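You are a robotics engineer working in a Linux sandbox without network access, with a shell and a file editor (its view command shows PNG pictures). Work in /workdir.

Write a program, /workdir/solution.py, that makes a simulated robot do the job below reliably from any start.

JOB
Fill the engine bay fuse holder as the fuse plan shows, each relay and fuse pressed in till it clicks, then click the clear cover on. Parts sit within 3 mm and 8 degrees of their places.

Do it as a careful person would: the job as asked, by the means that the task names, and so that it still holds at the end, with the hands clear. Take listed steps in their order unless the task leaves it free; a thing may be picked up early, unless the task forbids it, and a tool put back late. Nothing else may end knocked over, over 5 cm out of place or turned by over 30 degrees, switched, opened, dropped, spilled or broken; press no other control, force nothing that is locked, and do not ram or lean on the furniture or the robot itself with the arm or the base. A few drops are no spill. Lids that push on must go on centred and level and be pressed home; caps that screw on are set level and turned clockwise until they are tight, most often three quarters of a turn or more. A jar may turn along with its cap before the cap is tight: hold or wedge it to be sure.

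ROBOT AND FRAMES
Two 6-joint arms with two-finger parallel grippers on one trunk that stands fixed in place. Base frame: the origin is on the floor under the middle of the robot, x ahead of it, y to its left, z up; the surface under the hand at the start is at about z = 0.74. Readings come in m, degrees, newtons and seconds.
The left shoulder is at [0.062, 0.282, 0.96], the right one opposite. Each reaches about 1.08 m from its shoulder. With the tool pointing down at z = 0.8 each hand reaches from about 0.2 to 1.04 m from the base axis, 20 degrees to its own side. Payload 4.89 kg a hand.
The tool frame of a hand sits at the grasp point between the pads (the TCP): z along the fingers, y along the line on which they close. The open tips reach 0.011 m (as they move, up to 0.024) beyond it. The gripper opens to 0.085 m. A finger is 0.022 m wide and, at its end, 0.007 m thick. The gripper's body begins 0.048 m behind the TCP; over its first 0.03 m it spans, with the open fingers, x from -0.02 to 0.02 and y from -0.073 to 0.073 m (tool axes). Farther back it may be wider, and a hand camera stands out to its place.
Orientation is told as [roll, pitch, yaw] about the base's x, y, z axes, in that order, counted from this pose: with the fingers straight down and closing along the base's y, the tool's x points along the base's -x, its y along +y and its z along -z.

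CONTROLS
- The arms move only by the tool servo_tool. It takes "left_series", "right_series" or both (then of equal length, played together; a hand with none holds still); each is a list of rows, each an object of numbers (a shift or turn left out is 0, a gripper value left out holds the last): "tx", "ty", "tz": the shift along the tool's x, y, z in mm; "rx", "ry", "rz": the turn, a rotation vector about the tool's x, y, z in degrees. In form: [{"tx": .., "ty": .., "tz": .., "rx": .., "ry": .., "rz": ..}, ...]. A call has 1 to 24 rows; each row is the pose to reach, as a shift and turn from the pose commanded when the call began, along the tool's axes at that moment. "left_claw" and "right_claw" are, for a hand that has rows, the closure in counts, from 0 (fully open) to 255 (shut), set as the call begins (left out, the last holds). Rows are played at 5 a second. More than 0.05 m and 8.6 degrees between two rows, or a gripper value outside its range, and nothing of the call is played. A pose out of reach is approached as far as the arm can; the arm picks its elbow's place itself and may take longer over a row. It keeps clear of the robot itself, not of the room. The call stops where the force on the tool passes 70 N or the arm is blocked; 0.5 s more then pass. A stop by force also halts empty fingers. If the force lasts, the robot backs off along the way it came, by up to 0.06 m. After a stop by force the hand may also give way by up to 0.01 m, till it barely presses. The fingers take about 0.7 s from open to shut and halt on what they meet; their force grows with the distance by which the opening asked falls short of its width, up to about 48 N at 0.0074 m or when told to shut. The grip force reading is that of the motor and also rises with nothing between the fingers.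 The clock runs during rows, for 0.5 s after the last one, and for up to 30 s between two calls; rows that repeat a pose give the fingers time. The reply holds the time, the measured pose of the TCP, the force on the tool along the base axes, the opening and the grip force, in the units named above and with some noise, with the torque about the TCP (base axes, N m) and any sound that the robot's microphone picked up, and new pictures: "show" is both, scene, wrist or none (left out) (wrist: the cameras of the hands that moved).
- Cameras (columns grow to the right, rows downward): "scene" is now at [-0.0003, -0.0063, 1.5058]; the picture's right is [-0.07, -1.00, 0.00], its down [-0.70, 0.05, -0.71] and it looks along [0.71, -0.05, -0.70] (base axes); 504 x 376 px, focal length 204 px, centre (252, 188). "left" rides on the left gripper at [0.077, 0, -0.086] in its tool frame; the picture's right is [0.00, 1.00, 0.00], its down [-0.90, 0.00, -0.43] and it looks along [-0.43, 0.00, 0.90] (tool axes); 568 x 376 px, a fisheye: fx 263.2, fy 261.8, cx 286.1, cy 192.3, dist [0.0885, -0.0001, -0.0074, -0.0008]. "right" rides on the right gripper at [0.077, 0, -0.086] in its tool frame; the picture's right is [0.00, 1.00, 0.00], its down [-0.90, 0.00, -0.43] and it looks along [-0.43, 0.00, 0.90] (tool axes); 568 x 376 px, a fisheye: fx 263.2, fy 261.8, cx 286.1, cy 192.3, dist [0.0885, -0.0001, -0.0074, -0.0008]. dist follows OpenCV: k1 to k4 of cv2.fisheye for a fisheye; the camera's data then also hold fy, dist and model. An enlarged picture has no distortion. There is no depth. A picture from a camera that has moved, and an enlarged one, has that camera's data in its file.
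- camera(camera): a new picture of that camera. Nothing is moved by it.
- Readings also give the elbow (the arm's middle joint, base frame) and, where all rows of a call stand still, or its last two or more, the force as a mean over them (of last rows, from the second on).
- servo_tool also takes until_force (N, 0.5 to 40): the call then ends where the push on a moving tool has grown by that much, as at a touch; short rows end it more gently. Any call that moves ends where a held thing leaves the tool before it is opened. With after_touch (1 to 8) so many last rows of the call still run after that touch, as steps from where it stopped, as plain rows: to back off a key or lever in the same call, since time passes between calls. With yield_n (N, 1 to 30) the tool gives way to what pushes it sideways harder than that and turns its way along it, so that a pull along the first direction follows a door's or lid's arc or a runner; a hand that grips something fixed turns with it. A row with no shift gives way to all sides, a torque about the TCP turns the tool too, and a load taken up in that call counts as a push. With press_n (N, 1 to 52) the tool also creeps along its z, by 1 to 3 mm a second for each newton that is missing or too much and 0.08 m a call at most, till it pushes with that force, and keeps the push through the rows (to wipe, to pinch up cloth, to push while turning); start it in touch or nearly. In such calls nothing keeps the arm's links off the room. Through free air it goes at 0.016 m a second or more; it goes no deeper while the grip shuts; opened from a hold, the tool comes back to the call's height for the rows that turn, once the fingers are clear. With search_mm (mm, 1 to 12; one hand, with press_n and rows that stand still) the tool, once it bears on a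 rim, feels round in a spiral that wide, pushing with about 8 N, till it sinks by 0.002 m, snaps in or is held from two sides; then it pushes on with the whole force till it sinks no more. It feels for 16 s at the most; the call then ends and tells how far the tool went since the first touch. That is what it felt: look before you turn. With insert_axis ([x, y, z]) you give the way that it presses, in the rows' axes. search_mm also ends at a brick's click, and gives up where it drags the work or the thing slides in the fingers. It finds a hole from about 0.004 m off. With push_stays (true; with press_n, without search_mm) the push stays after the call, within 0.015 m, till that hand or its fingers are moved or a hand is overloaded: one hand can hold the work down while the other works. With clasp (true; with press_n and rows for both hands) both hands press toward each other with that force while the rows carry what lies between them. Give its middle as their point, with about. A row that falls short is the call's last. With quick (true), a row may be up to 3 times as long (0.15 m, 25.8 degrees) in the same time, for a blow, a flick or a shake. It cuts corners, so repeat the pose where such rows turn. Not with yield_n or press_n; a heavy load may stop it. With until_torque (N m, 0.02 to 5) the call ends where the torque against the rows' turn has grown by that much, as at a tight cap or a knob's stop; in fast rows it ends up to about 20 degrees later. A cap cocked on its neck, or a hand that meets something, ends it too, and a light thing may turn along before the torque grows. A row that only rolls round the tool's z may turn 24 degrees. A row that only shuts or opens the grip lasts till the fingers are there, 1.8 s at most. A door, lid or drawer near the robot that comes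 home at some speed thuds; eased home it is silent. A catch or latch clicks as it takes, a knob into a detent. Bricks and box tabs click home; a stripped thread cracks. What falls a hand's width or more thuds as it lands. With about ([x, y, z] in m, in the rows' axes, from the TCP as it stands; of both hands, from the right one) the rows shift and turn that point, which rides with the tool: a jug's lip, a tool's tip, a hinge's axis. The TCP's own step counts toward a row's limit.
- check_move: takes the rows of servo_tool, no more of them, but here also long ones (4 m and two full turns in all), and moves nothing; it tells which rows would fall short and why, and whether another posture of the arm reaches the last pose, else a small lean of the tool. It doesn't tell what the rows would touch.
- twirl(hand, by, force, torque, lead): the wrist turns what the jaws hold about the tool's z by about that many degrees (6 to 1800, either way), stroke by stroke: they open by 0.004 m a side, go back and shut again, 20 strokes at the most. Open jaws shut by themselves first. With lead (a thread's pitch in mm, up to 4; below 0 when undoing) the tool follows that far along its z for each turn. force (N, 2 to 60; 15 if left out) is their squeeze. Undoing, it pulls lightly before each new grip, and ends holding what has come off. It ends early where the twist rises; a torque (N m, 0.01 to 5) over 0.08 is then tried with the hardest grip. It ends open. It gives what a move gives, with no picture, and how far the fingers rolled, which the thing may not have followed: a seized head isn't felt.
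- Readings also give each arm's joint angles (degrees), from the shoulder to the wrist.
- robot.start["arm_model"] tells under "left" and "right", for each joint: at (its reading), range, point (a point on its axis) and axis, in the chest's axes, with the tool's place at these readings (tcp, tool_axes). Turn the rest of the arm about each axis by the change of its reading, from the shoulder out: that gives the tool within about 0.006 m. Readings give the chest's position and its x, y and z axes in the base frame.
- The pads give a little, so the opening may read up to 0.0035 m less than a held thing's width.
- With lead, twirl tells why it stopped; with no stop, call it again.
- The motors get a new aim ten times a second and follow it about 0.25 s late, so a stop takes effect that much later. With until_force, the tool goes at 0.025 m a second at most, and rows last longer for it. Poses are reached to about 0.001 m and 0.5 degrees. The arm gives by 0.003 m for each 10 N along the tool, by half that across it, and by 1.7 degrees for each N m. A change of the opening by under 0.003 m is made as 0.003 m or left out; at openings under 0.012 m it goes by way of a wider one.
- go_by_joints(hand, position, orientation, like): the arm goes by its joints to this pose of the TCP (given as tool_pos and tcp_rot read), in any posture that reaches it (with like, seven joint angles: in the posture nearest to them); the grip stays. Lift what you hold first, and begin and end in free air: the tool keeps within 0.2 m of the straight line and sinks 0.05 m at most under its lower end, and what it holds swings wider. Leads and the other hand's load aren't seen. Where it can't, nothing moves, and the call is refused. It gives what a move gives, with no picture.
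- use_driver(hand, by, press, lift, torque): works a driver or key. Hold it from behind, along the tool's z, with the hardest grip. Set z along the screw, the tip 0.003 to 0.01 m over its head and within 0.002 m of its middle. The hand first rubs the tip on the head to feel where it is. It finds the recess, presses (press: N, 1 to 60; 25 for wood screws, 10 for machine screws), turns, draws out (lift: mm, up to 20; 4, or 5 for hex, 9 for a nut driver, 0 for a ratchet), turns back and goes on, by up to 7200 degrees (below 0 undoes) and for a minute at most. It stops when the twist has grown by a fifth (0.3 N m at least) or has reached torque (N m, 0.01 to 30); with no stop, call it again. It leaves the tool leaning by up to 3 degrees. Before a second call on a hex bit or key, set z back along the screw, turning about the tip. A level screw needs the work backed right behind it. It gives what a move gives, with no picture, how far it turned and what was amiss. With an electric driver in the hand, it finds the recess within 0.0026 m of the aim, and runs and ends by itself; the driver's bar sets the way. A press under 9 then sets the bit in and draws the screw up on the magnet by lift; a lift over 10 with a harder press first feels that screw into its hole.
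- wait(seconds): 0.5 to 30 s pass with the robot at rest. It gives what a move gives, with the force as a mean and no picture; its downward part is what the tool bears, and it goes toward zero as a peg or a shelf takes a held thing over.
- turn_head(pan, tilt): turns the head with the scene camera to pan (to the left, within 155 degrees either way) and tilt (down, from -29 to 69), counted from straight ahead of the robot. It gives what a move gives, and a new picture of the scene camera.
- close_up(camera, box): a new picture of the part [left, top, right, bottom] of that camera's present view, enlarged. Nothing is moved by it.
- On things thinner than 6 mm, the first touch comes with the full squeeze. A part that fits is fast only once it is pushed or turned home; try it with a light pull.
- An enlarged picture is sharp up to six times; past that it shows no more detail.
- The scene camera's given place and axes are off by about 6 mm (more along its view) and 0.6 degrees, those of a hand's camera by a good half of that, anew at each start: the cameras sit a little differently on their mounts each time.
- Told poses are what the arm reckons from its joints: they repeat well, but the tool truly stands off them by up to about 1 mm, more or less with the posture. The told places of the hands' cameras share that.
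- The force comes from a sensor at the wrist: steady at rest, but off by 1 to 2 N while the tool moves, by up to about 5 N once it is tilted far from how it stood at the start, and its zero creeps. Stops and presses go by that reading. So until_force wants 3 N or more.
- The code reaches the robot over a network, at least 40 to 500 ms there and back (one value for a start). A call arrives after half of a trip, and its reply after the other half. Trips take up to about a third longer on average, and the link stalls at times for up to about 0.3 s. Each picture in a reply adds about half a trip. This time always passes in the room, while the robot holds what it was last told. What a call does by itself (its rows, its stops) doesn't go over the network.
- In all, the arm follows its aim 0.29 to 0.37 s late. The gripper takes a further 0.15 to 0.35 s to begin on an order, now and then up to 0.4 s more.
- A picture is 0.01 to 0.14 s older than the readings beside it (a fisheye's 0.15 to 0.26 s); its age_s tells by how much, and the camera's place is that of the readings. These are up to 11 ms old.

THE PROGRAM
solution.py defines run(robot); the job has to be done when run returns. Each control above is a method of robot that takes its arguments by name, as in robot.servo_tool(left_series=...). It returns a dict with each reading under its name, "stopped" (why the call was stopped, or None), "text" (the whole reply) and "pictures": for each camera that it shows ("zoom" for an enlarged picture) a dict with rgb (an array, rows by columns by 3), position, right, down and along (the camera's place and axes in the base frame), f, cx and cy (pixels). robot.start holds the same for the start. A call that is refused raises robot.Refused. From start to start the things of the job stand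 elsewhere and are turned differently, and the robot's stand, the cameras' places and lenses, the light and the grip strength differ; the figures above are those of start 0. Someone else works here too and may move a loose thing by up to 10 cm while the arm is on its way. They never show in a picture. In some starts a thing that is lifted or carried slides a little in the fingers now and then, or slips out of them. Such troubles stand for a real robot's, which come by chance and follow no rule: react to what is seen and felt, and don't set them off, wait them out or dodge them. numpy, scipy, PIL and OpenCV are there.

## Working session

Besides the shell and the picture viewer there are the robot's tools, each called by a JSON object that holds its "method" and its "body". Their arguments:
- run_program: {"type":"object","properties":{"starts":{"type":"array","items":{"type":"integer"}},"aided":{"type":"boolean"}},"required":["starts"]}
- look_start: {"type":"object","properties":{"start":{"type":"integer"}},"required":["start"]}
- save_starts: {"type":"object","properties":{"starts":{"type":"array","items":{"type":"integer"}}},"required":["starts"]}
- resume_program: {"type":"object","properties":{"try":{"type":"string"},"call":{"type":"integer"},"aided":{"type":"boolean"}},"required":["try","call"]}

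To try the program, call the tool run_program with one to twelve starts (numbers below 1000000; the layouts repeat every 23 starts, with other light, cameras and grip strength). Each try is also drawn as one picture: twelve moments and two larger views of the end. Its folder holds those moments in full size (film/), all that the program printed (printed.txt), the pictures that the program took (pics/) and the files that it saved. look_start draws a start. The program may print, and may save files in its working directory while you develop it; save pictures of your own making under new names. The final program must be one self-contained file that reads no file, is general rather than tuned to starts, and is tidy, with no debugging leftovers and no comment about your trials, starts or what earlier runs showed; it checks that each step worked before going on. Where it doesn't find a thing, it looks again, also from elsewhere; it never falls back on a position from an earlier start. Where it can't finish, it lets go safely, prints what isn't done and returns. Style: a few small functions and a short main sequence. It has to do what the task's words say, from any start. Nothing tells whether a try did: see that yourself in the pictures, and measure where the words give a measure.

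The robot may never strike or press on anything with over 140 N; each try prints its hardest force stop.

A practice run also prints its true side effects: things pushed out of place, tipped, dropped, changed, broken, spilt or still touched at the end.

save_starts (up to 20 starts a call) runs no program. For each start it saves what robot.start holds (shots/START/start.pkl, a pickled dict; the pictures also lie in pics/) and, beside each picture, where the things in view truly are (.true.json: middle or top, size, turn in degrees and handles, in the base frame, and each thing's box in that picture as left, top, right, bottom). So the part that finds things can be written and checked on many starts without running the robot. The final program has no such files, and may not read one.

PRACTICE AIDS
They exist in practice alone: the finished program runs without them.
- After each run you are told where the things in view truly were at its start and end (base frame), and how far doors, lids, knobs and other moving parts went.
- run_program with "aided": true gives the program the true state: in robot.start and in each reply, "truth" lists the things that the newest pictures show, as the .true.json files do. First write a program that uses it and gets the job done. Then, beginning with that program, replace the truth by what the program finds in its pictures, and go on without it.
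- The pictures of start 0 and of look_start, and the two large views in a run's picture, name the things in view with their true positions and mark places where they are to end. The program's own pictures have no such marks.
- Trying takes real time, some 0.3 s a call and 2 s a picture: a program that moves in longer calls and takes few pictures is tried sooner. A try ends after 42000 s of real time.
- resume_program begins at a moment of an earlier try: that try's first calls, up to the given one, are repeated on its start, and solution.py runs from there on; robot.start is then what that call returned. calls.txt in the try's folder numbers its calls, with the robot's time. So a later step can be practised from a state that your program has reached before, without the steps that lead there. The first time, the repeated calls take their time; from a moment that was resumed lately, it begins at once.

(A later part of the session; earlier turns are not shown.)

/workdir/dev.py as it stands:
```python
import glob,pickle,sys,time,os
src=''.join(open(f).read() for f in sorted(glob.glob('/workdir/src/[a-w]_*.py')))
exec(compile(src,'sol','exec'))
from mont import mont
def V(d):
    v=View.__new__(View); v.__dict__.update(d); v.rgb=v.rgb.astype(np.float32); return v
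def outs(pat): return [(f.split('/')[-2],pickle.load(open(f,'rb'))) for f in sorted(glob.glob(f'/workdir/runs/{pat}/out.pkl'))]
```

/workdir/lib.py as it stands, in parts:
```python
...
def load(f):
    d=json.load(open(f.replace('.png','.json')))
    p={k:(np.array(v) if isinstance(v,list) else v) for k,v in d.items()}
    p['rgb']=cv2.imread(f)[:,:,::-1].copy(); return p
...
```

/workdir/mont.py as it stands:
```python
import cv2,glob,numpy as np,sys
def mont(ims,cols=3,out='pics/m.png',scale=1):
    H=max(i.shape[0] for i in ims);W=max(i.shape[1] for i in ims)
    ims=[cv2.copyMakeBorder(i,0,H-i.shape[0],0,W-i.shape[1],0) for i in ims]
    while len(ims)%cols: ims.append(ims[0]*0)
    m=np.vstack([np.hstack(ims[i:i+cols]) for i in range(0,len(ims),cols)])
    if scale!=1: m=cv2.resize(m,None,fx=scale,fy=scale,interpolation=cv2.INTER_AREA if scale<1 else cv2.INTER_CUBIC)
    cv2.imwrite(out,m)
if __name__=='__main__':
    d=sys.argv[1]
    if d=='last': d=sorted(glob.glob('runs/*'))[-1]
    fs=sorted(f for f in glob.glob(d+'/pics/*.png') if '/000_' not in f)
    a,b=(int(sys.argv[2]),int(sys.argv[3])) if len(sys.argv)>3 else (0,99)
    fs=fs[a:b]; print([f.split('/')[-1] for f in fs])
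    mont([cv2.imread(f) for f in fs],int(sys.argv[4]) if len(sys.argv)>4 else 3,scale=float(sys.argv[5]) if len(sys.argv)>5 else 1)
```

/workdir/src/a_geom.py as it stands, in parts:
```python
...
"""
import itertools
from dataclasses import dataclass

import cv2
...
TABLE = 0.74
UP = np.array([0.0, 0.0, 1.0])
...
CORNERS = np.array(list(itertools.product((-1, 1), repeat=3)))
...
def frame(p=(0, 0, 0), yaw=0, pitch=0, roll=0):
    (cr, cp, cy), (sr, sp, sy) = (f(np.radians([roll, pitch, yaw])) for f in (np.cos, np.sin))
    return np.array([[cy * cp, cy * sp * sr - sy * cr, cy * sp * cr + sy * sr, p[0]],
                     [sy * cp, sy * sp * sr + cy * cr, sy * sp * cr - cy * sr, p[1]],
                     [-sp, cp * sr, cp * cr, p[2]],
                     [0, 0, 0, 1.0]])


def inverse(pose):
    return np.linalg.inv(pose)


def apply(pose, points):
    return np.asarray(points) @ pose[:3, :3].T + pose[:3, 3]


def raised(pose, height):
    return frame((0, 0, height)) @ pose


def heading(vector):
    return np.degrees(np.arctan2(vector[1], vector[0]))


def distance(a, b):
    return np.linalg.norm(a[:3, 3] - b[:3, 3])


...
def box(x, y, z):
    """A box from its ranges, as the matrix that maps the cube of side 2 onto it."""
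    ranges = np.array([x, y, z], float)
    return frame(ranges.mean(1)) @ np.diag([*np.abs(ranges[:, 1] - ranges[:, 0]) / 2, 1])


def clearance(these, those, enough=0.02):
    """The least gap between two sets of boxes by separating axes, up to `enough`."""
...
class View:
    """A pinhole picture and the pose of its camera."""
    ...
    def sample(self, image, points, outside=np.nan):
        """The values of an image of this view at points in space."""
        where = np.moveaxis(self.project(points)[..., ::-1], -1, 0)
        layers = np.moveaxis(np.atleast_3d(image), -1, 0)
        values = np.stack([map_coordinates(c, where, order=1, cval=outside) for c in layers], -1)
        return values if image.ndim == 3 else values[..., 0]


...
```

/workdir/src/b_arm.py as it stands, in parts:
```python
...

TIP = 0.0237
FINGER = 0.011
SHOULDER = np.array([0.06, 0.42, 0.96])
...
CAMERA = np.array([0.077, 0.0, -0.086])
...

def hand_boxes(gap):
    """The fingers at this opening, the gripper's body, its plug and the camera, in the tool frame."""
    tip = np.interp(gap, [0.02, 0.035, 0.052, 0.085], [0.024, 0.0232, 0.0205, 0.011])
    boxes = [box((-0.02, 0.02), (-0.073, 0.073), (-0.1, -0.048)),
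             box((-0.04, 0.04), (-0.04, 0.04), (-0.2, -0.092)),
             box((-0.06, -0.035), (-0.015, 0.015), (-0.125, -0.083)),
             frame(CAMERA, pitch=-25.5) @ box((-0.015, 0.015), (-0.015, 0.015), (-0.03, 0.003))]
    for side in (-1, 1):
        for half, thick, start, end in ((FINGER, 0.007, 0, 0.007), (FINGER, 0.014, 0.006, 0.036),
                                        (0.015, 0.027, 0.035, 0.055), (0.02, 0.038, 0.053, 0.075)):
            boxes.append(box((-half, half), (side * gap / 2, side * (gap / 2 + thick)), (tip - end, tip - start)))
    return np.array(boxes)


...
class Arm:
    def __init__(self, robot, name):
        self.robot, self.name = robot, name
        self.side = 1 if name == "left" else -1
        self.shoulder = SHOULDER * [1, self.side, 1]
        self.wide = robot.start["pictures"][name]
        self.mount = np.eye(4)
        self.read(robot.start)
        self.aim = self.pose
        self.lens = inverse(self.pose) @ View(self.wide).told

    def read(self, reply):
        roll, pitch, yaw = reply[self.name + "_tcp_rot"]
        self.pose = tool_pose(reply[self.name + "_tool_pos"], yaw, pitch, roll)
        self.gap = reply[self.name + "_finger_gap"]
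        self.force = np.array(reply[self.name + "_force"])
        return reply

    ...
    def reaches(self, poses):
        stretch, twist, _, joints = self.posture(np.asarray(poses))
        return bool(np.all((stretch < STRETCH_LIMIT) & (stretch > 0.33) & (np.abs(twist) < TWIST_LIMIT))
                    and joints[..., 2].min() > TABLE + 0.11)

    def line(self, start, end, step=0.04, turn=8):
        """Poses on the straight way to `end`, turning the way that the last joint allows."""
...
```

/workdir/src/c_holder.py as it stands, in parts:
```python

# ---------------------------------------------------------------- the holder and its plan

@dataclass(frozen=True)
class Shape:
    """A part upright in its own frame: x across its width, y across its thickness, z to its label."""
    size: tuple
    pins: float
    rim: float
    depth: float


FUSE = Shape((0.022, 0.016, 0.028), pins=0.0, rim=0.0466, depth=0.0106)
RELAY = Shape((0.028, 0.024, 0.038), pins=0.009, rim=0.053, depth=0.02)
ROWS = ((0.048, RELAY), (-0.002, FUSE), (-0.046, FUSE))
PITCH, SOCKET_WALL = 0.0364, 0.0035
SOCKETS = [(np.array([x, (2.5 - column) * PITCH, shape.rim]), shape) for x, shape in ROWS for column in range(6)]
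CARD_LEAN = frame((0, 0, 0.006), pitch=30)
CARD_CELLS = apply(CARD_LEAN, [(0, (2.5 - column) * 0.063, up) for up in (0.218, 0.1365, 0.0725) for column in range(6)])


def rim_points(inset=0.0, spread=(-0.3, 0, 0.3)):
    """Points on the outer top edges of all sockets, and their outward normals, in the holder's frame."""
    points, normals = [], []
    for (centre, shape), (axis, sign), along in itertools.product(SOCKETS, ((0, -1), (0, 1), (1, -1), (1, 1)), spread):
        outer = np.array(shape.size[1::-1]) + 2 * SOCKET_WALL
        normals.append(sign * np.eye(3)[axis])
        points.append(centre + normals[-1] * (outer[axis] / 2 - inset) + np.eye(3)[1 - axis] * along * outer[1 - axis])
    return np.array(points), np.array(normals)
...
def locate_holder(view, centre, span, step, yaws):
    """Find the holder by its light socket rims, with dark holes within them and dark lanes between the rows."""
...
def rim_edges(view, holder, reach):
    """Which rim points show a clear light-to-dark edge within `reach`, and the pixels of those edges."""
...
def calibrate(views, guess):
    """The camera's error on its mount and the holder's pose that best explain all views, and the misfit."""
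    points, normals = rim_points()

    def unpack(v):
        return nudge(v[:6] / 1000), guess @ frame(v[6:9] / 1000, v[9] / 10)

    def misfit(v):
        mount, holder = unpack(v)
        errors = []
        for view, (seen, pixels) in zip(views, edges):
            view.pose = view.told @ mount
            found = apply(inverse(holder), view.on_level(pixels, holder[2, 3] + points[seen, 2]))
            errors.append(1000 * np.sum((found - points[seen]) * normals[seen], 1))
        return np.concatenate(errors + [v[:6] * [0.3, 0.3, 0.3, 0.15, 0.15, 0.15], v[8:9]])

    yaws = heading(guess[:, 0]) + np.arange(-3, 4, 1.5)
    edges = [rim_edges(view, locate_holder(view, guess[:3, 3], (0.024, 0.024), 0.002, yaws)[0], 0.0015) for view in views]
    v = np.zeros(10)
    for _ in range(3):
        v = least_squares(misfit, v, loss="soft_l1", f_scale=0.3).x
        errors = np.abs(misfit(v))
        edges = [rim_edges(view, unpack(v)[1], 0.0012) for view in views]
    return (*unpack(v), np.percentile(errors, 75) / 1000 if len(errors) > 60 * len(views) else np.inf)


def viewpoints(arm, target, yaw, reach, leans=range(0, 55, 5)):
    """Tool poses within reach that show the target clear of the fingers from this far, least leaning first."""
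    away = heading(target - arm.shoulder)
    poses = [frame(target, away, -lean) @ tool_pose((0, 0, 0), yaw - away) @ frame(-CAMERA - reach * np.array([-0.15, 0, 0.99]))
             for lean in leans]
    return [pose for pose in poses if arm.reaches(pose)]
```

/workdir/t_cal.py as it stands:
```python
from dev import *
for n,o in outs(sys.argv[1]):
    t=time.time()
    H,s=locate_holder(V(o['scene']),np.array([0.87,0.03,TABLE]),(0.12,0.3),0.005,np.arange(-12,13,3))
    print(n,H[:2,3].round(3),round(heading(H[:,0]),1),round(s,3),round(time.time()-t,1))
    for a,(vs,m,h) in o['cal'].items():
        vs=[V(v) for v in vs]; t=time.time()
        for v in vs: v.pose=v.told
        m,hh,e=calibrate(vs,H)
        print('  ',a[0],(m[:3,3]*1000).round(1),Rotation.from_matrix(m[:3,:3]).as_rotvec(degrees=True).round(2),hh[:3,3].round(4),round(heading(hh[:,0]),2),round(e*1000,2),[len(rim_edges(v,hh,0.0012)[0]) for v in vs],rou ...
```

View /workdir/pics/m.png

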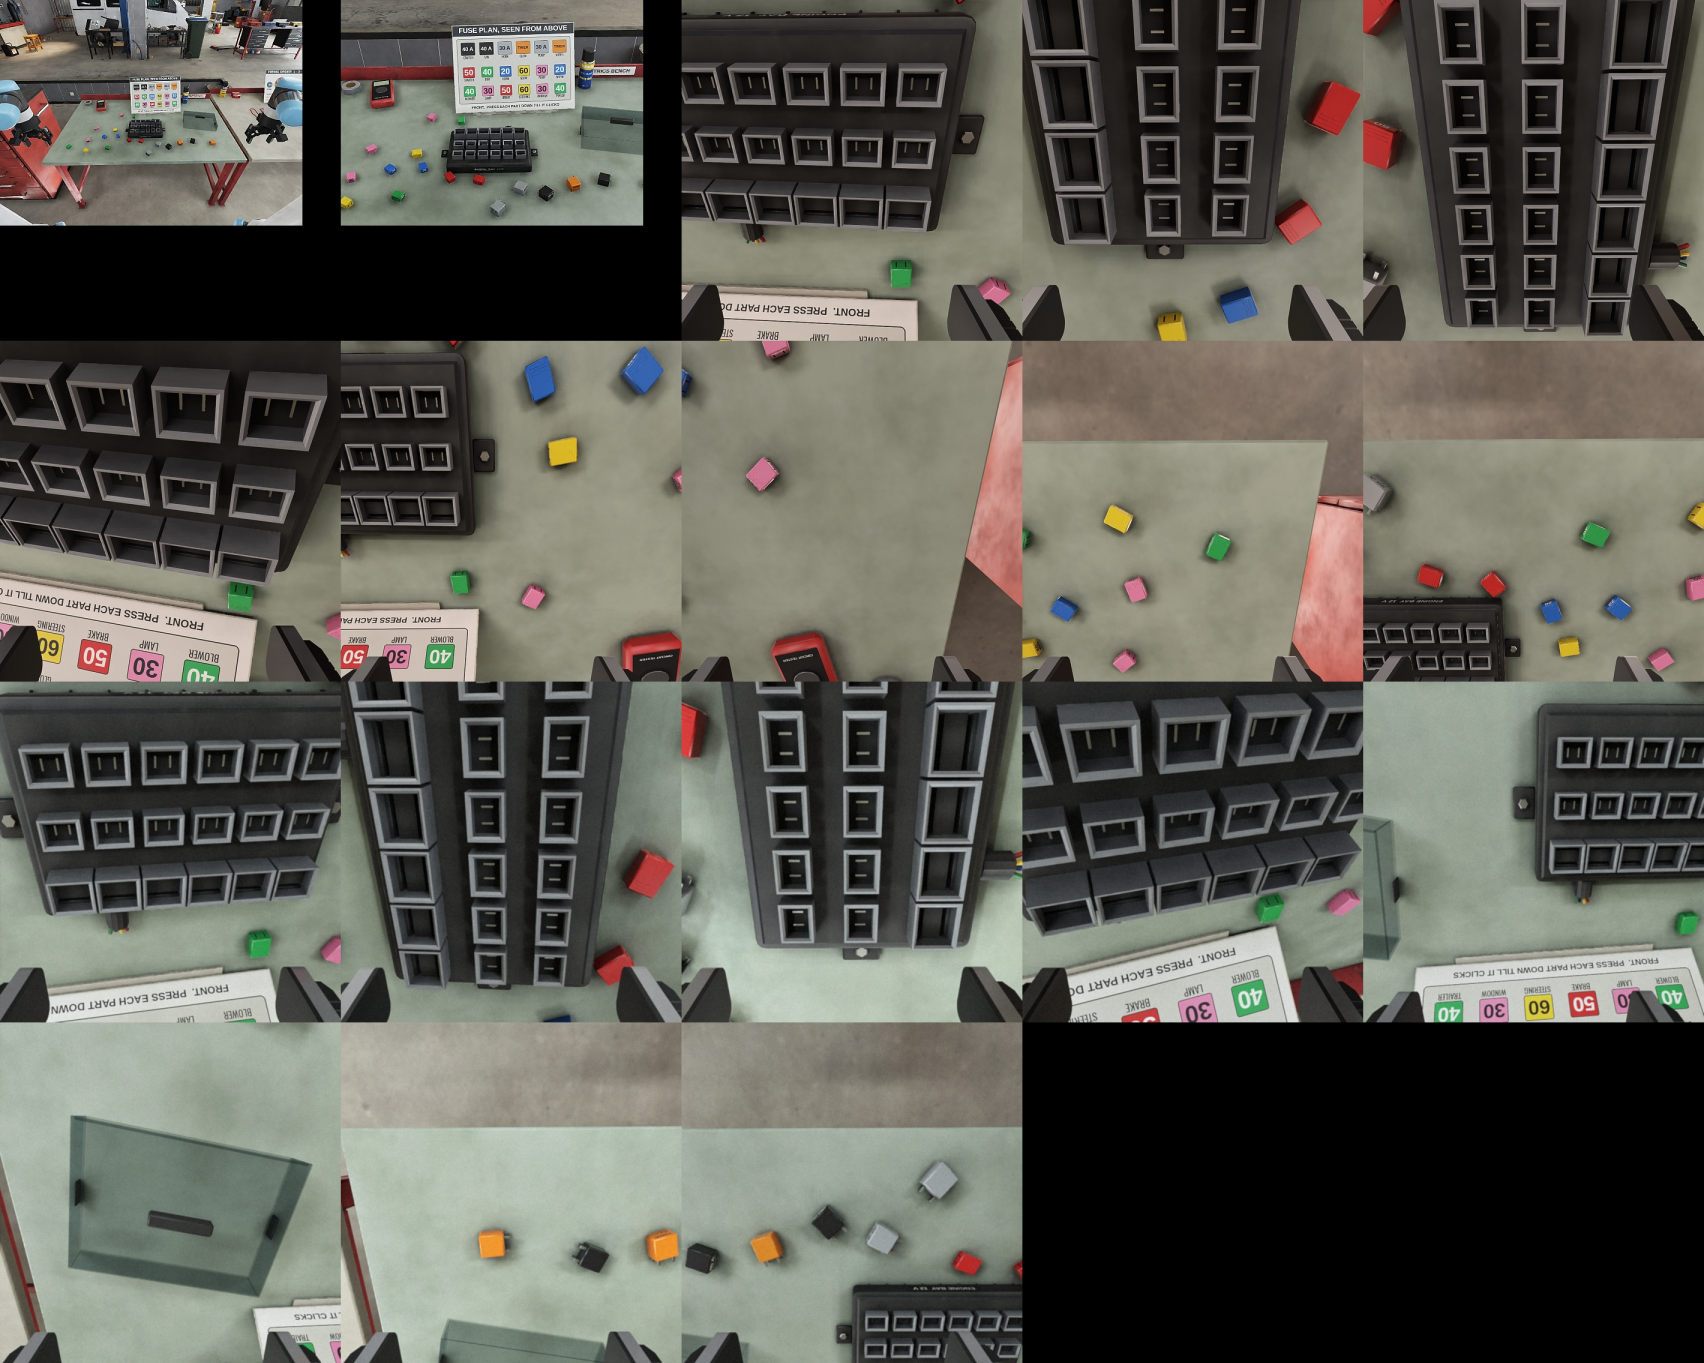

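```bash
cd /workdir && python - <<'E'
import json
t=json.load(open('shots/0/pics/000_scene.true.json'))
print(type(t), t[:3] if isinstance(t,list) else {k:(v[:3] if isinstance(v,list) else v) for k,v in t.items()})
import glob
for f in sorted(glob.glob('shots/*/pics/*.true.json')):
    t=json.load(open(f)); t=t if isinstance(t,list) else t['things']
    for o in t:
        if 'cover' in str(o.get('name')): print(f,o); break
    else: continue
    break
E
cat body.py | head -80; head -c 1500 runs/010_start0/printed.txt
```

```text
<class 'dict'> {'time_s': 0.0, 'things': [{'name': 'black cube relay', 'centre': [0.743, -0.325, 0.752], 'size': [0.028, 0.024, 0.038], 'yaw': -41.0, 'tilt': 90, 'foot_top_z': [0.74, 0.764], 'box': [296, 186, 305, 194]}, {'name': 'black cube relay', 'centre': [0.754, -0.16, 0.752], 'size': [0.028, 0.024, 0.038], 'yaw': 2.0, 'tilt': 90, 'foot_top_z': [0.74, 0.764], 'box': [266, 186, 273, 193]}, {'name': 'grey cube relay', 'centre': [0.671, -0.433, 0.752], 'size': [0.028, 0.024, 0.038], 'yaw': -88.0, 'tilt': 90, 'foot_top_z': [0.74, 0.764], 'box': [321, 195, 329, 203]}]}
def claw(g): return int(np.clip(round((0.087-g)/0.000346),0,255))
def Rz(a): return Rot.from_euler('z',a,degrees=True).as_matrix()
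def Ry(a): return Rot.from_euler('y',a,degrees=True).as_matrix()
def run(robot):
    A=Arm(robot,'right'); B=Arm(robot,'left')
    c=np.array([0.743,-0.325,0.752]); yaw=-41; th=45
    a=Rz(yaw)@[0,-1,0]; n=np.array([0,0,1.])
    z=-(np.cos(np.radians(th))*a+np.sin(np.radians(th))*n); x=-np.sin(np.radians(th))*a+np.cos(np.radians(th))*n
    R=np.stack([x,np.cross(z,x),z],1)
    T=c+0.014*a-0.002*n; p=T-0.0237*z
    A.go(p-0.05*z+[0,0,0.03],R,claw=claw(0.045)); A.go(p-0.04*z,R)
    A.go(p,R,step=0.01); A.say('at')
    A.servo([{}]*2,claw=255); A.say('shut')
    off=A.R.T@(c-A.p); offR=A.R.T@np.stack([-n,np.cross(a,-n),a],1)
    A.go(p+[0,0,0.10]); A.say('up')
    S=np.array([0.8618,-0.0702,0.793])+Rz(0.1)@[0.0498,-1.5*0.0364,0]
    Rg=Rz(0.1)@offR.T
    def pose(h): return S+[0,0,h+0.019]-Rg@off
    A.go(pose(0.03),Rg); A.go(pose(0.006),Rg); A.go(pose(0.006),Rg); A.say('over')
    for h in np.arange(0,-0.026,-0.002):
        A.go(pose(h),Rg,step=0.002); print(round(h,3),(A.p+A.R@off-S-[0,0,0.019]).round(4),A.F)
        if A.F[2]>5: break
    A.servo([{}]*2,claw=claw(0.036)); A.say('open')
    A.go(A.p+[0,0,0.03]); A.servo([{}]*3,claw=255)
    corner=np.array([0.011,0,0.0237])
    top=lambda h: S+[0,0,h]-Rg@corner
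    A.go(top(0.04),Rg)
    A.go(top(0.008),Rg,step=0.002,until_force=4); print('h',(A.p+A.R@corner-S).round(4))
    for f in (15,25,35,45):
        A.servo([{}]*6,press_n=f,insert_axis=list(A.R.T@[0,0,-1.])); print(f,'h',(A.p+A.R@corner-S).round(4)); A.say()
    A.go(top(0.06),Rg)
    # cover
    A.go([0.90,-0.33,0.90],[0,-20,0],claw=0)
    c=np.array([0.999,-0.37,0.81]); R=Rz(-27)@rpy2R([0,-20,0])
    A.go(c+[0,0,0.06]-0.0237*R[:,2],R,claw=claw(0.04)); A.say('cov')
    A.go(c+[0,0,-0.011]-0.0237*R[:,2],R,step=0.005,until_force=5); A.say('cov')
    A.servo([{}]*2,claw=255); A.say('shut')
    off=A.R.T@(c-[0,0,0.07]-A.p); offR=A.R.T@Rz(-27)
    A.go(A.p+[0,0,0.10]); A.say('up')
    H=np.array([0.8643,-0.0704,0.74]); Rg=Rz(90)@offR.T
    A.go(H+[-0.05,-0.1,0.10]-Rg@off,Rg); A.say('mid')
    A.go(H+[0,0,0.08]-Rg@off,Rg); A.say('over')
    A.go(H+[0,0,0.05]-Rg@off,Rg); A.say('over')
    A.go(H+[0,0,0.0]-Rg@off,Rg,step=0.003,until_force=5); print('h',(A.p+A.R@off-H).round(4),A.F)
    for f in (20,30,40,50):
        A.servo([{}]*8,press_n=f,insert_axis=list(A.R.T@[0,0,-1.])); print(f,'h',(A.p+A.R@off-H).round(4),A.r['right_moment']); A.say()
    A.servo([{}]*2,claw=claw(0.04));A.go(A.p+[0,0,0.08])
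    robot.close_up(camera='scene',box=[208,145,292,208])
left 0.5680851302138502 -0.9742919965535671 0.9742934802009775 [-1.0, 14.3, 0.0, 92.0, 106.3, 90.0, -1.0]
right 0.6176317179116176 2.103848242746731 -2.103848242746731 [-2.1, 24.8, 0.0, 81.9, 106.7, 90.0, -2.1]
l True st 0.4303 0.4302 tw -27.8 -27.8 [ 0.7 -0.2  0.3] 0.1 
r True st 0.4315 0.4314 tw 27.8 27.8 [ 0.2 -0.2 -0.1] 0.0 
r True st 0.5126 0.5126 tw -5.1 -5.1 [ 0.2 -0.9 -0.1] 0.26 
r True st 0.6430 0.6428 tw -18.5 -18.4 [ 0.2 -0.9  0.5] 0.18 
r True st 0.6404 0.6406 tw 43.2 43.3 [-0.1  0.4 -0.4] 0.16 
r True st 0.7179 0.7182 tw -13.9 -13.9 [ 0.6  0.  -0.2] 0.22 
r True st 0.7179 0.7178 tw -13.9 -13.9 [ 0.5 -0.1 -0.2] 0.22 
r True st 0.7182 0.7182 tw -13.9 -13.9 [-0.4 -0.2  0. ] 0.22 
r True st 0.7176 0.7175 tw -13.9 -13.9 [-0.3  0.   0.3] 0.22 
r True st 0.7171 0.7171 tw -13.9 -13.9 [-0.3  0.1  0.2] 0.22 
r True st 0.7168 0.7165 tw -13.9 -13.9 [-0.5  0.   0.3] 0.22 
r True st 0.7161 0.7161 tw -13.9 -13.9 [-0.3  0.   0.4] 0.22 
r True st 0.7156 0.7154 tw -13.9 -13.9 [-0.3 -0.1  0.4] 0.22 
r True st 0.7151 0.7151 tw -13.9 -13.9 [-0.2  0.2  0.5] 0.22 
r True st 0.7151 0.7151 tw -13.9 -13.9 [-0.2  0.1  0.5] 0.22 
r True st 0.7151 0.7151 tw -13.9 -13.9 [-0.2  0.1  0.5] 0.22 
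r True st 0.7151 0.7151 tw -13.9 -13.9 [-0.2  0.1  0.5] 0.22 
r True st 0.7151 0.7151 tw -13.9 -13.9 [-0.2  0.1  0.5] 0.22 
r True st 0.7184 0.7182 tw -13.9 -13.9 [-0.1  0.   0.1] 0.22 
r True st 0.7152 0.7151 tw -13.9 -13.9 [-0.4  0.   0.5] 0.22 
r True st 0.7185 0.7185 tw -13.9 -13.9 [-0.1  0.  -0.2] 0
```

```bash
cd /workdir && df -h . | tail -1 && python - <<'E'
from dev import *
n,o=outs('011_start1')[0]
vs,m,h=o['cal']['right']
import cv2
# ortho of the holder from right arm views at table level and deck level
H=frame((0.863,0.030,0.74))
ims=[]
for d in (vs[0],vs[2],o['survey'][0],o['survey'][4]):
    v=V(d)
    xs=np.arange(0.16,-0.12,-0.0005); ys=np.arange(0.17,-0.17,-0.0005)
    P=np.stack(list(np.meshgrid(xs,ys,indexing='ij'))+[np.full((len(xs),len(ys)),0.016)],-1)
    im=v.sample(v.rgb,apply(H,P),0)
    im=(255*(im/255)**0.7).astype(np.uint8).copy()
    for x in np.arange(-0.1,0.16,0.02): cv2.line(im,(0,int((0.16-x)/0.0005)),(680,int((0.16-x)/0.0005)),(255,255,0) if abs(x)<1e-6 else (90,90,255),1)
    for y in np.arange(-0.16,0.17,0.02): cv2.line(im,(int((0.17-y)/0.0005),0),(int((0.17-y)/0.0005),560),(255,255,0) if abs(y)<1e-6 else (90,90,255),1)
    ims.append(im[...,::-1])
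mont(ims,2)
E
```

```text
/dev/vda        252G  1.5G   80G   2% /
```

View /workdir/pics/m.png

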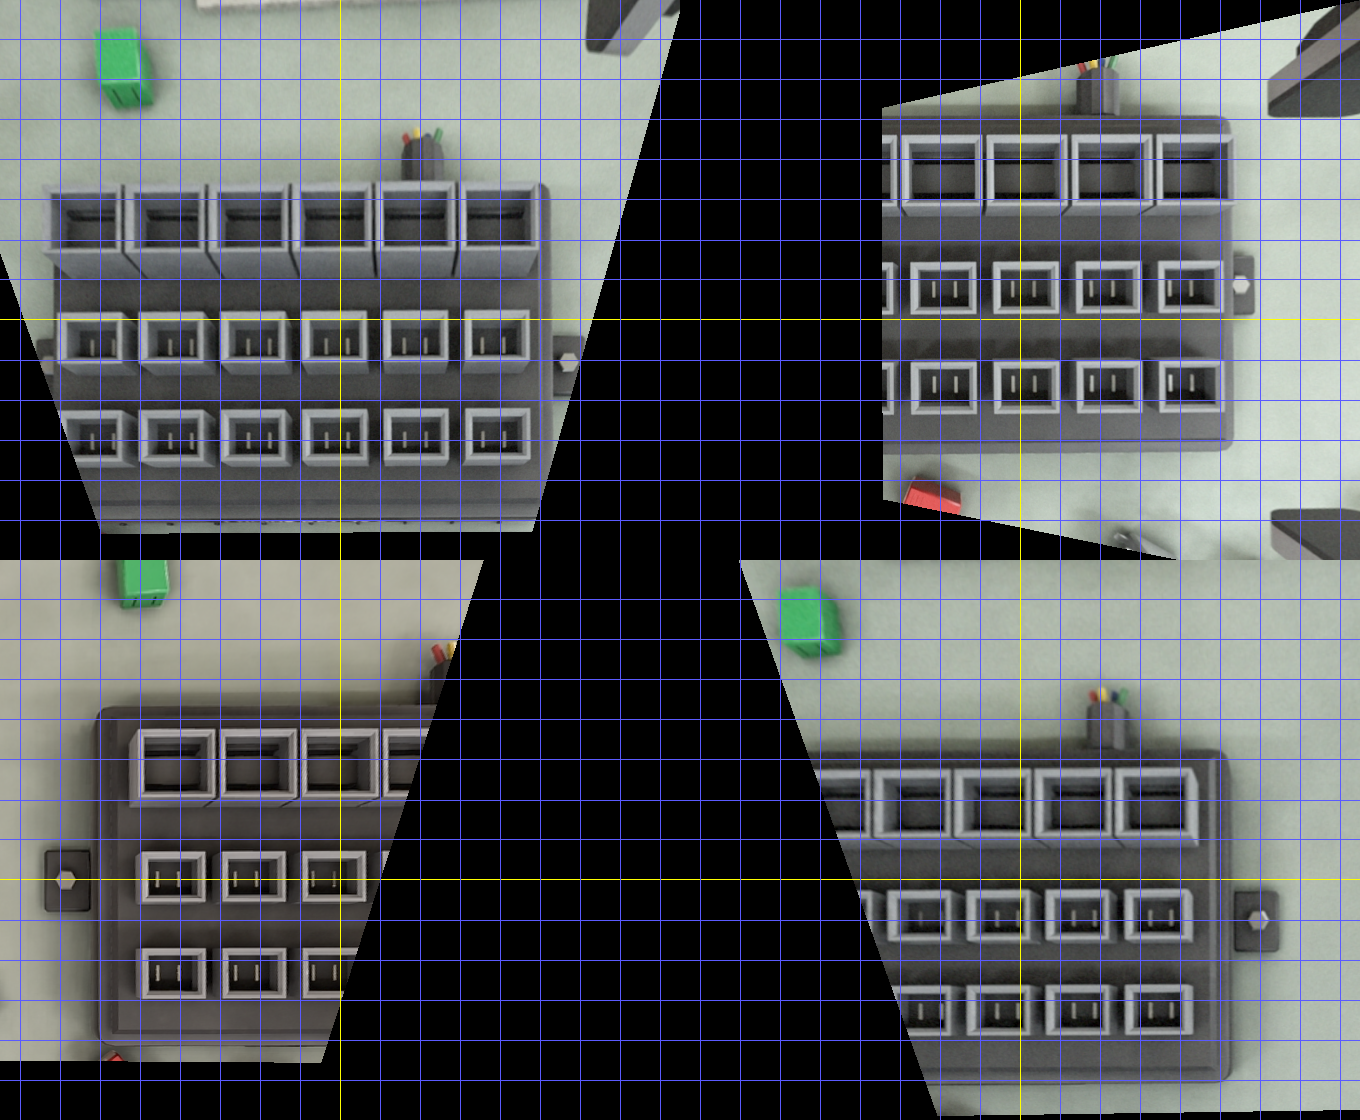

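```bash
cd /workdir && python - <<'E'
s=open('src/c_holder.py').read()
old=s[s.index("    yaws = heading(guess[:, 0]) + np.arange(-3, 4, 1.5)\n"):s.index("def viewpoints")]
new='''    yaws = heading(guess[:, 0]) + np.arange(-3, 4, 1.5)
    rough = np.median([locate_holder(view, guess[:3, 3], (0.024, 0.024), 0.002, yaws)[0][:3, 3] for view in views], 0)
    edges = [rim_edges(view, locate_holder(view, rough, (0.006, 0.006), 0.0015, yaws)[0], 0.0015) for view in views]
    v = np.zeros(10)
    for _ in range(4):
        v = least_squares(misfit, v, loss="soft_l1", f_scale=0.3).x
        errors = np.abs(misfit(v))
        edges = [rim_edges(view, unpack(v)[1], 0.0012) for view in views]
    return (*unpack(v), np.percentile(errors, 75) / 1000 if min(len(seen) for seen, _ in edges) > 30 else np.inf)


'''
s=s.replace(old,new)
open('src/c_holder.py','w').write(s)
E
python t_cal.py '011*'
```

```text
011_start0 [ 0.854 -0.062] 0.1 0.277 1.5
   l [ 1.  -2.  -3.8] [ 0.16 -0.12 -0.1 ] [ 0.8644 -0.0706  0.7417] -0.02 0.24 [92, 82, 72, 70] 0.8
   r [ 0.1  0.6 -1.5] [0.31 0.26 0.03] [ 0.8636 -0.0703  0.741 ] 0.04 0.33 [88, 121, 79, 60] 0.8
011_start1 [0.853 0.04 ] 0.8 0.299 1.4
   l [ 4.3  3.1 -1.8] [ 0.21 -0.04 -0.07] [0.8639 0.0302 0.7408] 0.24 0.32 [79, 68, 119, 70] 0.8
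   r [ 2.2  4.9 -0.9] [ 0.58 -0.25 -0.01] [0.863  0.0302 0.7407] 0.11 0.41 [94, 94, 88, 70] 0.8
```

```bash
cd /workdir && python - <<'E'
s=open('src/c_holder.py').read()
old=s[:s.index("CARD_LEAN =")]
new='''
# ---------------------------------------------------------------- the holder and its plan

@dataclass(frozen=True)
class Shape:
    """What is gripped, upright in its own frame: x across its width, y across its thickness, z to its top."""
    size: tuple
    pins: float
    rim: float
    depth: float


FUSE = Shape((0.022, 0.016, 0.028), pins=0.0, rim=0.0466, depth=0.0106)
RELAY = Shape((0.028, 0.024, 0.038), pins=0.009, rim=0.053, depth=0.02)
HANDLE = Shape((0.065, 0.014, 0.018), pins=0.0, rim=0.078, depth=0.0)
SHELL = box((-0.125, 0.125), (-0.08, 0.08), (-0.061, -0.009))
ROWS = ((0.048, RELAY), (-0.002, FUSE), (-0.046, FUSE))
PITCH, SOCKET_WALL = 0.0364, 0.0035
SOCKETS = [(np.array([x, (2.5 - column) * PITCH, shape.rim]), shape) for x, shape in ROWS for column in range(6)]
HOLDER = np.array([box((-0.081, 0.081), (-0.126, 0.126), (0, 0.027)), box((-0.077, 0.077), (-0.122, 0.122), (0, 0.033)),
                   box((-0.016, 0.016), (-0.147, 0.147), (0, 0.014)), box((0.08, 0.116), (-0.063, -0.038), (0, 0.027)),
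                   *(box((x - shape.size[1] / 2 - 0.004, x + shape.size[1] / 2 + 0.004), (-0.11, 0.11), (0, shape.rim))
                     for x, shape in ROWS)])
BENCH_X, BENCH_Y = (-0.29, 0.23), (-0.61, 0.61)
SURROUNDINGS = np.array([box((-0.29, 0.5), (-0.7, 0.7), (-0.1, 0.001)), box((0.24, 0.5), (-0.7, 0.7), (0, 0.18)),
                         box((-0.3, 0.5), (0.63, 0.9), (0, 0.12)), box((-0.3, 0.5), (-0.9, -0.63), (0, 0.12))])
'''
s=s.replace(old,new)
s=s.replace("CARD_CELLS =","CARD = np.array([CARD_LEAN @ box((-0.006, 0.03), (-0.215, 0.215), (0, 0.305)), box((-0.014, 0.1), (-0.215, 0.215), (0, 0.012))])\nCARD_CELLS =")
open('src/c_holder.py','w').write(s)
E
cat > src/d_bench.py <<'E'


# ---------------------------------------------------------------- what is known of the bench

@dataclass(eq=False)
class Thing:
    """A fuse, a relay or the cover, which is known by its handle."""
    colour: str
    pose: np.ndarray

    @property
    def shape(self):
        return {"black": RELAY, "grey": RELAY, "orange": RELAY, "clear": HANDLE}.get(self.colour, FUSE)

    @property
    def solids(self):
        block = np.diag([*np.array(self.shape.size) / 2, 1])
        return np.array([block, SHELL] if self.shape is HANDLE else [block])

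    def boxes(self, margin=0.0):
        grown = self.solids
        grown[:, range(3), range(3)] += margin
        return self.pose @ grown

    def resting(self, place, attitude):
        """The same thing on the table at that place, turned as `attitude` is."""
        pose = attitude.copy()
        pose[:3, 3] = 0
        pose[:3, 3] = (*place[:2], TABLE - lowest(pose @ self.solids))
        return Thing(self.colour, pose)


def lowest(boxes):
    return np.min(boxes[..., 2, 3] - np.abs(boxes[..., 2, :3]).sum(-1))


class Bench:
    def __init__(self, robot):
        self.robot = robot
        self.arms = [Arm(robot, "left"), Arm(robot, "right")]
        self.holder = self.card = None
        self.wanted, self.seated, self.loose = [], {}, []

    def obstacles(self, but=None):
        boxes = [self.holder @ HOLDER, self.holder @ SURROUNDINGS, self.card @ CARD]
        boxes += [thing.boxes(0.001) for thing in self.seated.values()]
        boxes += [thing.boxes(0.003) for thing in self.loose if thing is not but]
        return np.concatenate(boxes)

    def seats(self, thing, holder):
        """The empty places of the plan for this thing, with its pose when it is home there."""
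        shape = thing.shape
        height = shape.rim - shape.depth + shape.size[2] / 2
        if shape is HANDLE:
            return [(len(SOCKETS), holder @ frame((0, 0, height), yaw)) for yaw in (90, -90)]
        return [(index, holder @ frame((*SOCKETS[index][0][:2], height), -90))
                for index, colour in enumerate(self.wanted) if colour == thing.colour and index not in self.seated]

    def spots(self, thing, attitude, near):
        """Ways to set the thing down on free table, those nearest to a point first."""
        grid = [apply(self.holder, (x, y, 0)) for x in (-0.22, -0.18, -0.14, -0.08) for y in np.arange(-0.4, 0.41, 0.05)]
        obstacles = np.array([b for b in self.obstacles(thing) if lowest(b) > TABLE - 0.05])
        for place in sorted(grid, key=lambda place: np.linalg.norm(place[:2] - near[:2])):
            for yaw in (-90, -60, -120, -30, -150, 0, 180, 30, 150, 60, 120, 90):
                there = thing.resting(place, frame(yaw=yaw) @ attitude)
                edge = min(apply(inverse(self.holder) @ b, CORNERS)[:, 0].min() for b in there.boxes())
                if edge > BENCH_X[0] + 0.03 and clearance(there.boxes(), obstacles, 0.035) >= 0.035:
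                    yield there
E
cat > src/f_plan.py <<'E'


# ---------------------------------------------------------------- planning

SLACK, CARRY_HEIGHT = 0.01, TABLE + 0.088
BACK = frame((0, 0, -0.04))


@dataclass
class Move:
    """One pick and place; `grip` is the tool's pose in the thing's frame, `seat` the place of the plan that it fills."""
    arm: Arm
    thing: Thing
    grip: np.ndarray
    goal: np.ndarray
    seat: int = None

    @property
    def width(self):
        return np.abs(self.grip[:3, 1]) @ self.thing.shape.size

    @property
    def load(self):
        return inverse(self.grip) @ self.thing.solids


def grips(shape, ups, sunk=0.0, axes=(0, 1, 2), slides=(0,)):
    """Grips, plainest first, that keep the fingertips off the floor whichever of the axes `ups` points up."""
    middle = -np.sum(ups, 0) / np.linalg.norm(np.sum(ups, 0))
    for slide, tilt, axis, sign in itertools.product(slides, (0, 8, -8, 15, -15, 22, -22, 30, -30, 40, -40), axes, (1, -1)):
        closing = sign * np.eye(3)[axis]
        along = Rotation.from_rotvec(closing * tilt, degrees=True).apply(middle)
        if np.abs(np.dot(ups, closing)).max() > 0.5 or np.dot(ups, along).max() > -0.49 or (axis == 2 and shape.pins):
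            continue
        across = np.cross(closing, along)
        tip = UP * shape.pins / 2 + 0.002 * along + slide * across
        for up in ups:
            floor = sunk + 0.0025 - np.abs(up) @ shape.size / 2
            tip += up * max(0, floor + FINGER * abs(across @ up) - tip @ up)
        grip = frame(tip - tip_length(shape.size[axis]) * along)
        grip[:3, :3] = np.stack([across, closing, along], 1)
        yield grip


def aloft(tool, load=()):
    """The tool raised till the fingers and their load clear all that lies on the table."""
    return raised(tool, max(0, CARRY_HEIGHT - lowest(tool @ np.array([*hand_boxes(0), *load]))))


def workable(move, pose, obstacles):
    """Can the arm come to, hold and leave the thing at this pose?"""
    tool = pose @ move.grip
    if not move.arm.reaches([tool, tool @ BACK, aloft(tool @ BACK), aloft(tool, move.load)]):
        return False
    way = np.array([tool, tool @ frame((0, 0, -0.02)), tool @ BACK, raised(tool, 0.03), aloft(tool, move.load)])
    return clearance(way[:, None] @ hand_boxes(move.width + SLACK), obstacles) > 0.0005


def can_pick(move, pose, obstacles):
    sight = apply(pose @ move.grip @ BACK, CAMERA) - pose[:3, 3]
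    return sight[2] > 0.62 * np.linalg.norm(sight) and workable(move, pose, obstacles)


def insertions(bench, thing, obstacles):
    """The ways to hold the thing that work at one of its seats."""
    shape = thing.shape
    moves = [Move(arm, thing, grip, pose, seat)
             for grip in grips(shape, [UP], shape.depth, axes=(1, 0) if shape is HANDLE else (1,))
             for arm in sorted(bench.arms, key=lambda arm: -arm.side * thing.pose[1, 3])
             for seat, pose in bench.seats(thing, arm.holder)]
    return [move for move in moves if workable(move, move.goal, obstacles)]


def first_move(bench, thing, pose, count, endings, obstacles):
    """The first of `count` moves that bring the thing from this pose to one of the endings, or None."""
    if count == 1:
        return next((move for move in endings if can_pick(move, pose, obstacles)), None)
    attitude, slides = np.eye(4), (0,)
    if count > moves_needed(pose):
        attitude, slides = pose, (0, 0.005, -0.005, 0.01, -0.01)
    elif count == 3:
        attitude = frame(roll=90)
    holds = [Move(arm, thing, grip, pose) for grip in grips(thing.shape, np.round([pose[2, :3], attitude[2, :3]]), slides=slides)
             for arm in sorted(bench.arms, key=lambda arm: -arm.side * pose[1, 3])]
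    holds = list(itertools.islice((move for move in holds if can_pick(move, pose, obstacles)), 6))
    near = (pose[:3, 3] + 2 * bench.holder[:3, 3]) / 3
    for there in itertools.islice(bench.spots(thing, attitude, near), 180 if holds else 0):
        move = next((move for move in holds if workable(move, there.pose, obstacles)), None)
        if move and first_move(bench, thing, there.pose, count - 1, endings, obstacles):
            return replace(move, goal=there.pose)
    return None


def moves_needed(pose):
    """One move seats an upright thing; each quarter turn that it lacks takes another."""
    return round(2 - pose[2, 2])


def next_move(bench, things):
    """The next move for the thing that is easiest to seat, or None."""
    things = sorted(things, key=lambda thing: (moves_needed(thing.pose), distance(thing.pose, bench.holder @ frame((-0.2, 0, 0)))))
    for extra, thing in itertools.product((0, 1), things):
        obstacles = bench.obstacles(thing)
        endings = insertions(bench, thing, obstacles)
        move = endings and first_move(bench, thing, thing.pose, moves_needed(thing.pose) + extra, endings, obstacles)
        if move:
            return move
    return None
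E
python - <<'E'
s=open('/workdir/src/b_arm.py').read()
s=s.replace('''def hand_boxes(gap):
    """The fingers at this opening, the gripper's body, its plug and the camera, in the tool frame."""
    tip = np.interp(gap, [0.02, 0.035, 0.052, 0.085], [0.024, 0.0232, 0.0205, 0.011])
''','''def tip_length(gap):
    """How far the fingers reach beyond the TCP at this opening."""
    return np.interp(gap, [0.02, 0.035, 0.052, 0.085], [0.024, 0.0232, 0.0205, 0.011])


@functools.cache
def hand_boxes(gap):
    """The gripper's body, its plug, the camera and the fingers at this opening, in the tool frame."""
    tip = tip_length(gap)
''').replace("TIP = 0.0237\n","").replace("box((-0.015, 0.015), (-0.015, 0.015), (-0.03, 0.003))","box((-0.018, 0.018), (-0.018, 0.018), (-0.03, 0.006))")
s=s.replace("        self.mount = np.eye(4)\n","        self.mount, self.holder = np.eye(4), None\n")
open('/workdir/src/b_arm.py','w').write(s)
s=open('/workdir/src/a_geom.py').read()
s=s.replace("import itertools\nfrom dataclasses import dataclass\n","import functools\nimport itertools\nfrom dataclasses import dataclass, replace\n")
open('/workdir/src/a_geom.py','w').write(s)
E
python - <<'E'
import json,glob
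for s in range(12):
    T={}
    for f in sorted(glob.glob(f'/workdir/shots/{s}/pics/*.true.json')):
        for o in json.load(open(f))['things']:
            T[(o['name'],str(o.get('centre') or o.get('top')))]=o
    print(s,len([k for k in T if 'fuse' in k[0] and 'cartridge' in k[0] or 'relay' in k[0]]),[(o['name'],o.get('centre'),o.get('yaw'),o.get('size')) for k,o in T.items() if not('cartridge' in k[0] or 'relay' in k[0])])
E
```

```text
0 16 []
1 16 []
2 16 []
3 16 []
4 16 []
5 16 []
6 16 []
7 16 []
8 16 []
9 16 []
10 16 []
11 16 []
```

```bash
cd /workdir && python - <<'E'
import json,glob
for s in (0,1,5):
    for f in sorted(glob.glob(f'/workdir/shots/{s}/pics/*.true.json')):
        print(f,len(json.load(open(f))['things']),[o['name'][:8] for o in json.load(open(f))['things']])
E
ls runs/011_start0/pics | head -12; grep -n "truth" -r runs/00[2-9]*/solution.py | head
```

```text
/workdir/shots/0/pics/000_left.true.json 16 ['black cu', 'black cu', 'grey cub', 'orange c', 'grey cub', 'orange c', 'red cart', 'green ca', 'blue car', 'yellow c', 'pink car', 'blue car', 'green ca', 'pink car', 'red cart', 'yellow c']
/workdir/shots/0/pics/000_right.true.json 16 ['black cu', 'black cu', 'grey cub', 'orange c', 'grey cub', 'orange c', 'red cart', 'green ca', 'blue car', 'yellow c', 'pink car', 'blue car', 'green ca', 'pink car', 'red cart', 'yellow c']
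/workdir/shots/0/pics/000_scene.true.json 16 ['black cu', 'black cu', 'grey cub', 'orange c', 'grey cub', 'orange c', 'red cart', 'green ca', 'blue car', 'yellow c', 'pink car', 'blue car', 'green ca', 'pink car', 'red cart', 'yellow c']
/workdir/shots/1/pics/000_left.true.json 16 ['black cu', 'black cu', 'grey cub', 'orange c', 'grey cub', 'orange c', 'red cart', 'green ca', 'blue car', 'yellow c', 'pink car', 'blue car', 'green ca', 'pink car', 'red cart', 'yellow c']
/workdir/shots/1/pics/000_right.true.json 16 ['black cu', 'black cu', 'grey cub', 'orange c', 'grey cub', 'orange c', 'red cart', 'green ca', 'blue car', 'yellow c', 'pink car', 'blue car', 'green ca', 'pink car', 'red cart', 'yellow c']
/workdir/shots/1/pics/000_scene.true.json 16 ['black cu', 'black cu', 'grey cub', 'orange c', 'grey cub', 'orange c', 'red cart', 'green ca', 'blue car', 'yellow c', 'pink car', 'blue car', 'green ca', 'pink car', 'red cart', 'yellow c']
/workdir/shots/5/pics/000_left.true.json 16 ['black cu', 'black cu', 'grey cub', 'orange c', 'grey cub', 'orange c', 'red cart', 'green ca', 'blue car', 'yellow c', 'pink car', 'blue car', 'green ca', 'pink car', 'red cart', 'yellow c']
/workdir/shots/5/pics/000_right.true.json 16 ['black cu', 'black cu', 'grey cub', 'orange c', 'grey cub', 'orange c', 'red cart', 'green ca', 'blue car', 'yellow c', 'pink car', 'blue car', 'green ca', 'pink car', 'red cart', 'yellow c']
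/workdir/shots/5/pics/000_scene.true.json 16 ['black cu', 'black cu', 'grey cub', 'orange c', 'grey cub', 'orange c', 'red cart', 'green ca', 'blue car', 'yellow c', 'pink car', 'blue car', 'green ca', 'pink car', 'red cart', 'yellow c']
000_left.json
000_left.png
000_right.json
000_right.png
000_scene.json
000_scene.png
003_scene.json
003_scene.png
004_zoom.json
004_zoom.png
007_zoom.json
007_zoom.png
```

```bash
cd /workdir && cat > t_plan.py <<'E'
from dev import *
import json
class Fake:
    def __init__(s,n): s.start=pickle.load(open(f'shots/{n}/start.pkl','rb'))
def thing_of(o):
    col=o['name'].split()[0]
    return Thing(col,frame(o['centre'],o['yaw'],0,o['tilt']))
PLAN='black black grey orange grey orange red green blue yellow pink blue green pink red yellow pink green'.split()
def make(n):
    r=Fake(n); b=Bench(r)
    v=View(r.start['pictures']['scene'])
    b.loose=[thing_of(o) for o in json.load(open(f'shots/{n}/pics/000_scene.true.json'))['things']]
    b.holder=frame((0.864,HY[n],TABLE)); b.card=frame((CX[n],HY[n]+0.05,TABLE))
    for a in b.arms: a.holder=b.holder
    b.wanted=PLAN
    return b
HY={0:-0.07,1:0.03}; CX={0:1.009,1:1.05}
if __name__=='__main__':
  for n in (0,1):
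    b=make(n); t=time.time(); log=[]
    while b.loose:
        t0=time.time(); m=next_move(b,b.loose)
        if not m: print('stuck',[(x.colour,x.pose[:2,3].round(3)) for x in b.loose]); break
        tool=m.thing.pose@m.grip
        log.append(f"{m.arm.name[0]}{m.thing.colour[:2]}{'I' if m.seat is not None else 'S' if abs(m.goal[2,2]-m.thing.pose[2,2])<.1 else 'T'}{np.degrees(np.arccos(-tool[2,2])):.0f}({time.time()-t0:.1f})")
        m.thing.pose=m.goal
        if m.seat is not None: b.seated[m.seat]=m.thing; b.loose.remove(m.thing)
    print(n,len(log),round(time.time()-t,1),' '.join(log))
E
python t_plan.py
```

```text
stuck [('black', array([ 0.754, -0.16 ]))]
0 35 3.7 rorT53(0.0) rorI0(0.0) rblT45(0.0) rblI0(0.0) rgrT45(0.0) rgrI0(0.0) lpiT53(0.1) rpiI0(0.0) rorT45(0.0) rorI8(0.0) lgrT53(0.1) lgrI0(0.0) rblT53(0.1) rblI22(0.0) lyeT45(0.2) ryeI0(0.0) lreT45(0.3) lreI0(0.0) lreT45(0.2) lreI0(0.0) lpiS0(0.6) rpiT45(0.0) rpiI0(0.0) lblS0(0.3) lblT45(0.0) rblI0(0.0) lgrS8(0.4) rgrT45(0.0) rgrI0(0.0) rgrS0(0.2) rgrT45(0.0) rgrI15(0.0) lyeS8(0.3) ryeT37(0.2) ryeI0(0.0)
stuck [('pink', array([1.042, 0.23 ]))]
1 34 2.8 lgrT45(0.0) lgrI15(0.0) rgrT45(0.1) rgrI22(0.0) lblT60(0.1) lblI0(0.0) lblT45(0.1) lblI0(0.0) rorT45(0.1) rorI15(0.0) lyeT60(0.1) lyeI0(0.0) lblT45(0.1) lblI15(0.0) lblT60(0.1) lblI8(0.0) lyeT45(0.1) lyeI0(0.0) rorT45(0.2) rorI30(0.0) lgrT45(0.2) lgrI0(0.0) lreS0(0.3) rreT30(0.1) lreI0(0.0) lreS15(0.3) rreT37(0.1) lreI0(0.0) lgrS30(0.2) lgrT45(0.0) lgrI0(0.0) lpiS0(0.2) lpiT60(0.1) lpiI0(0.0)
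```

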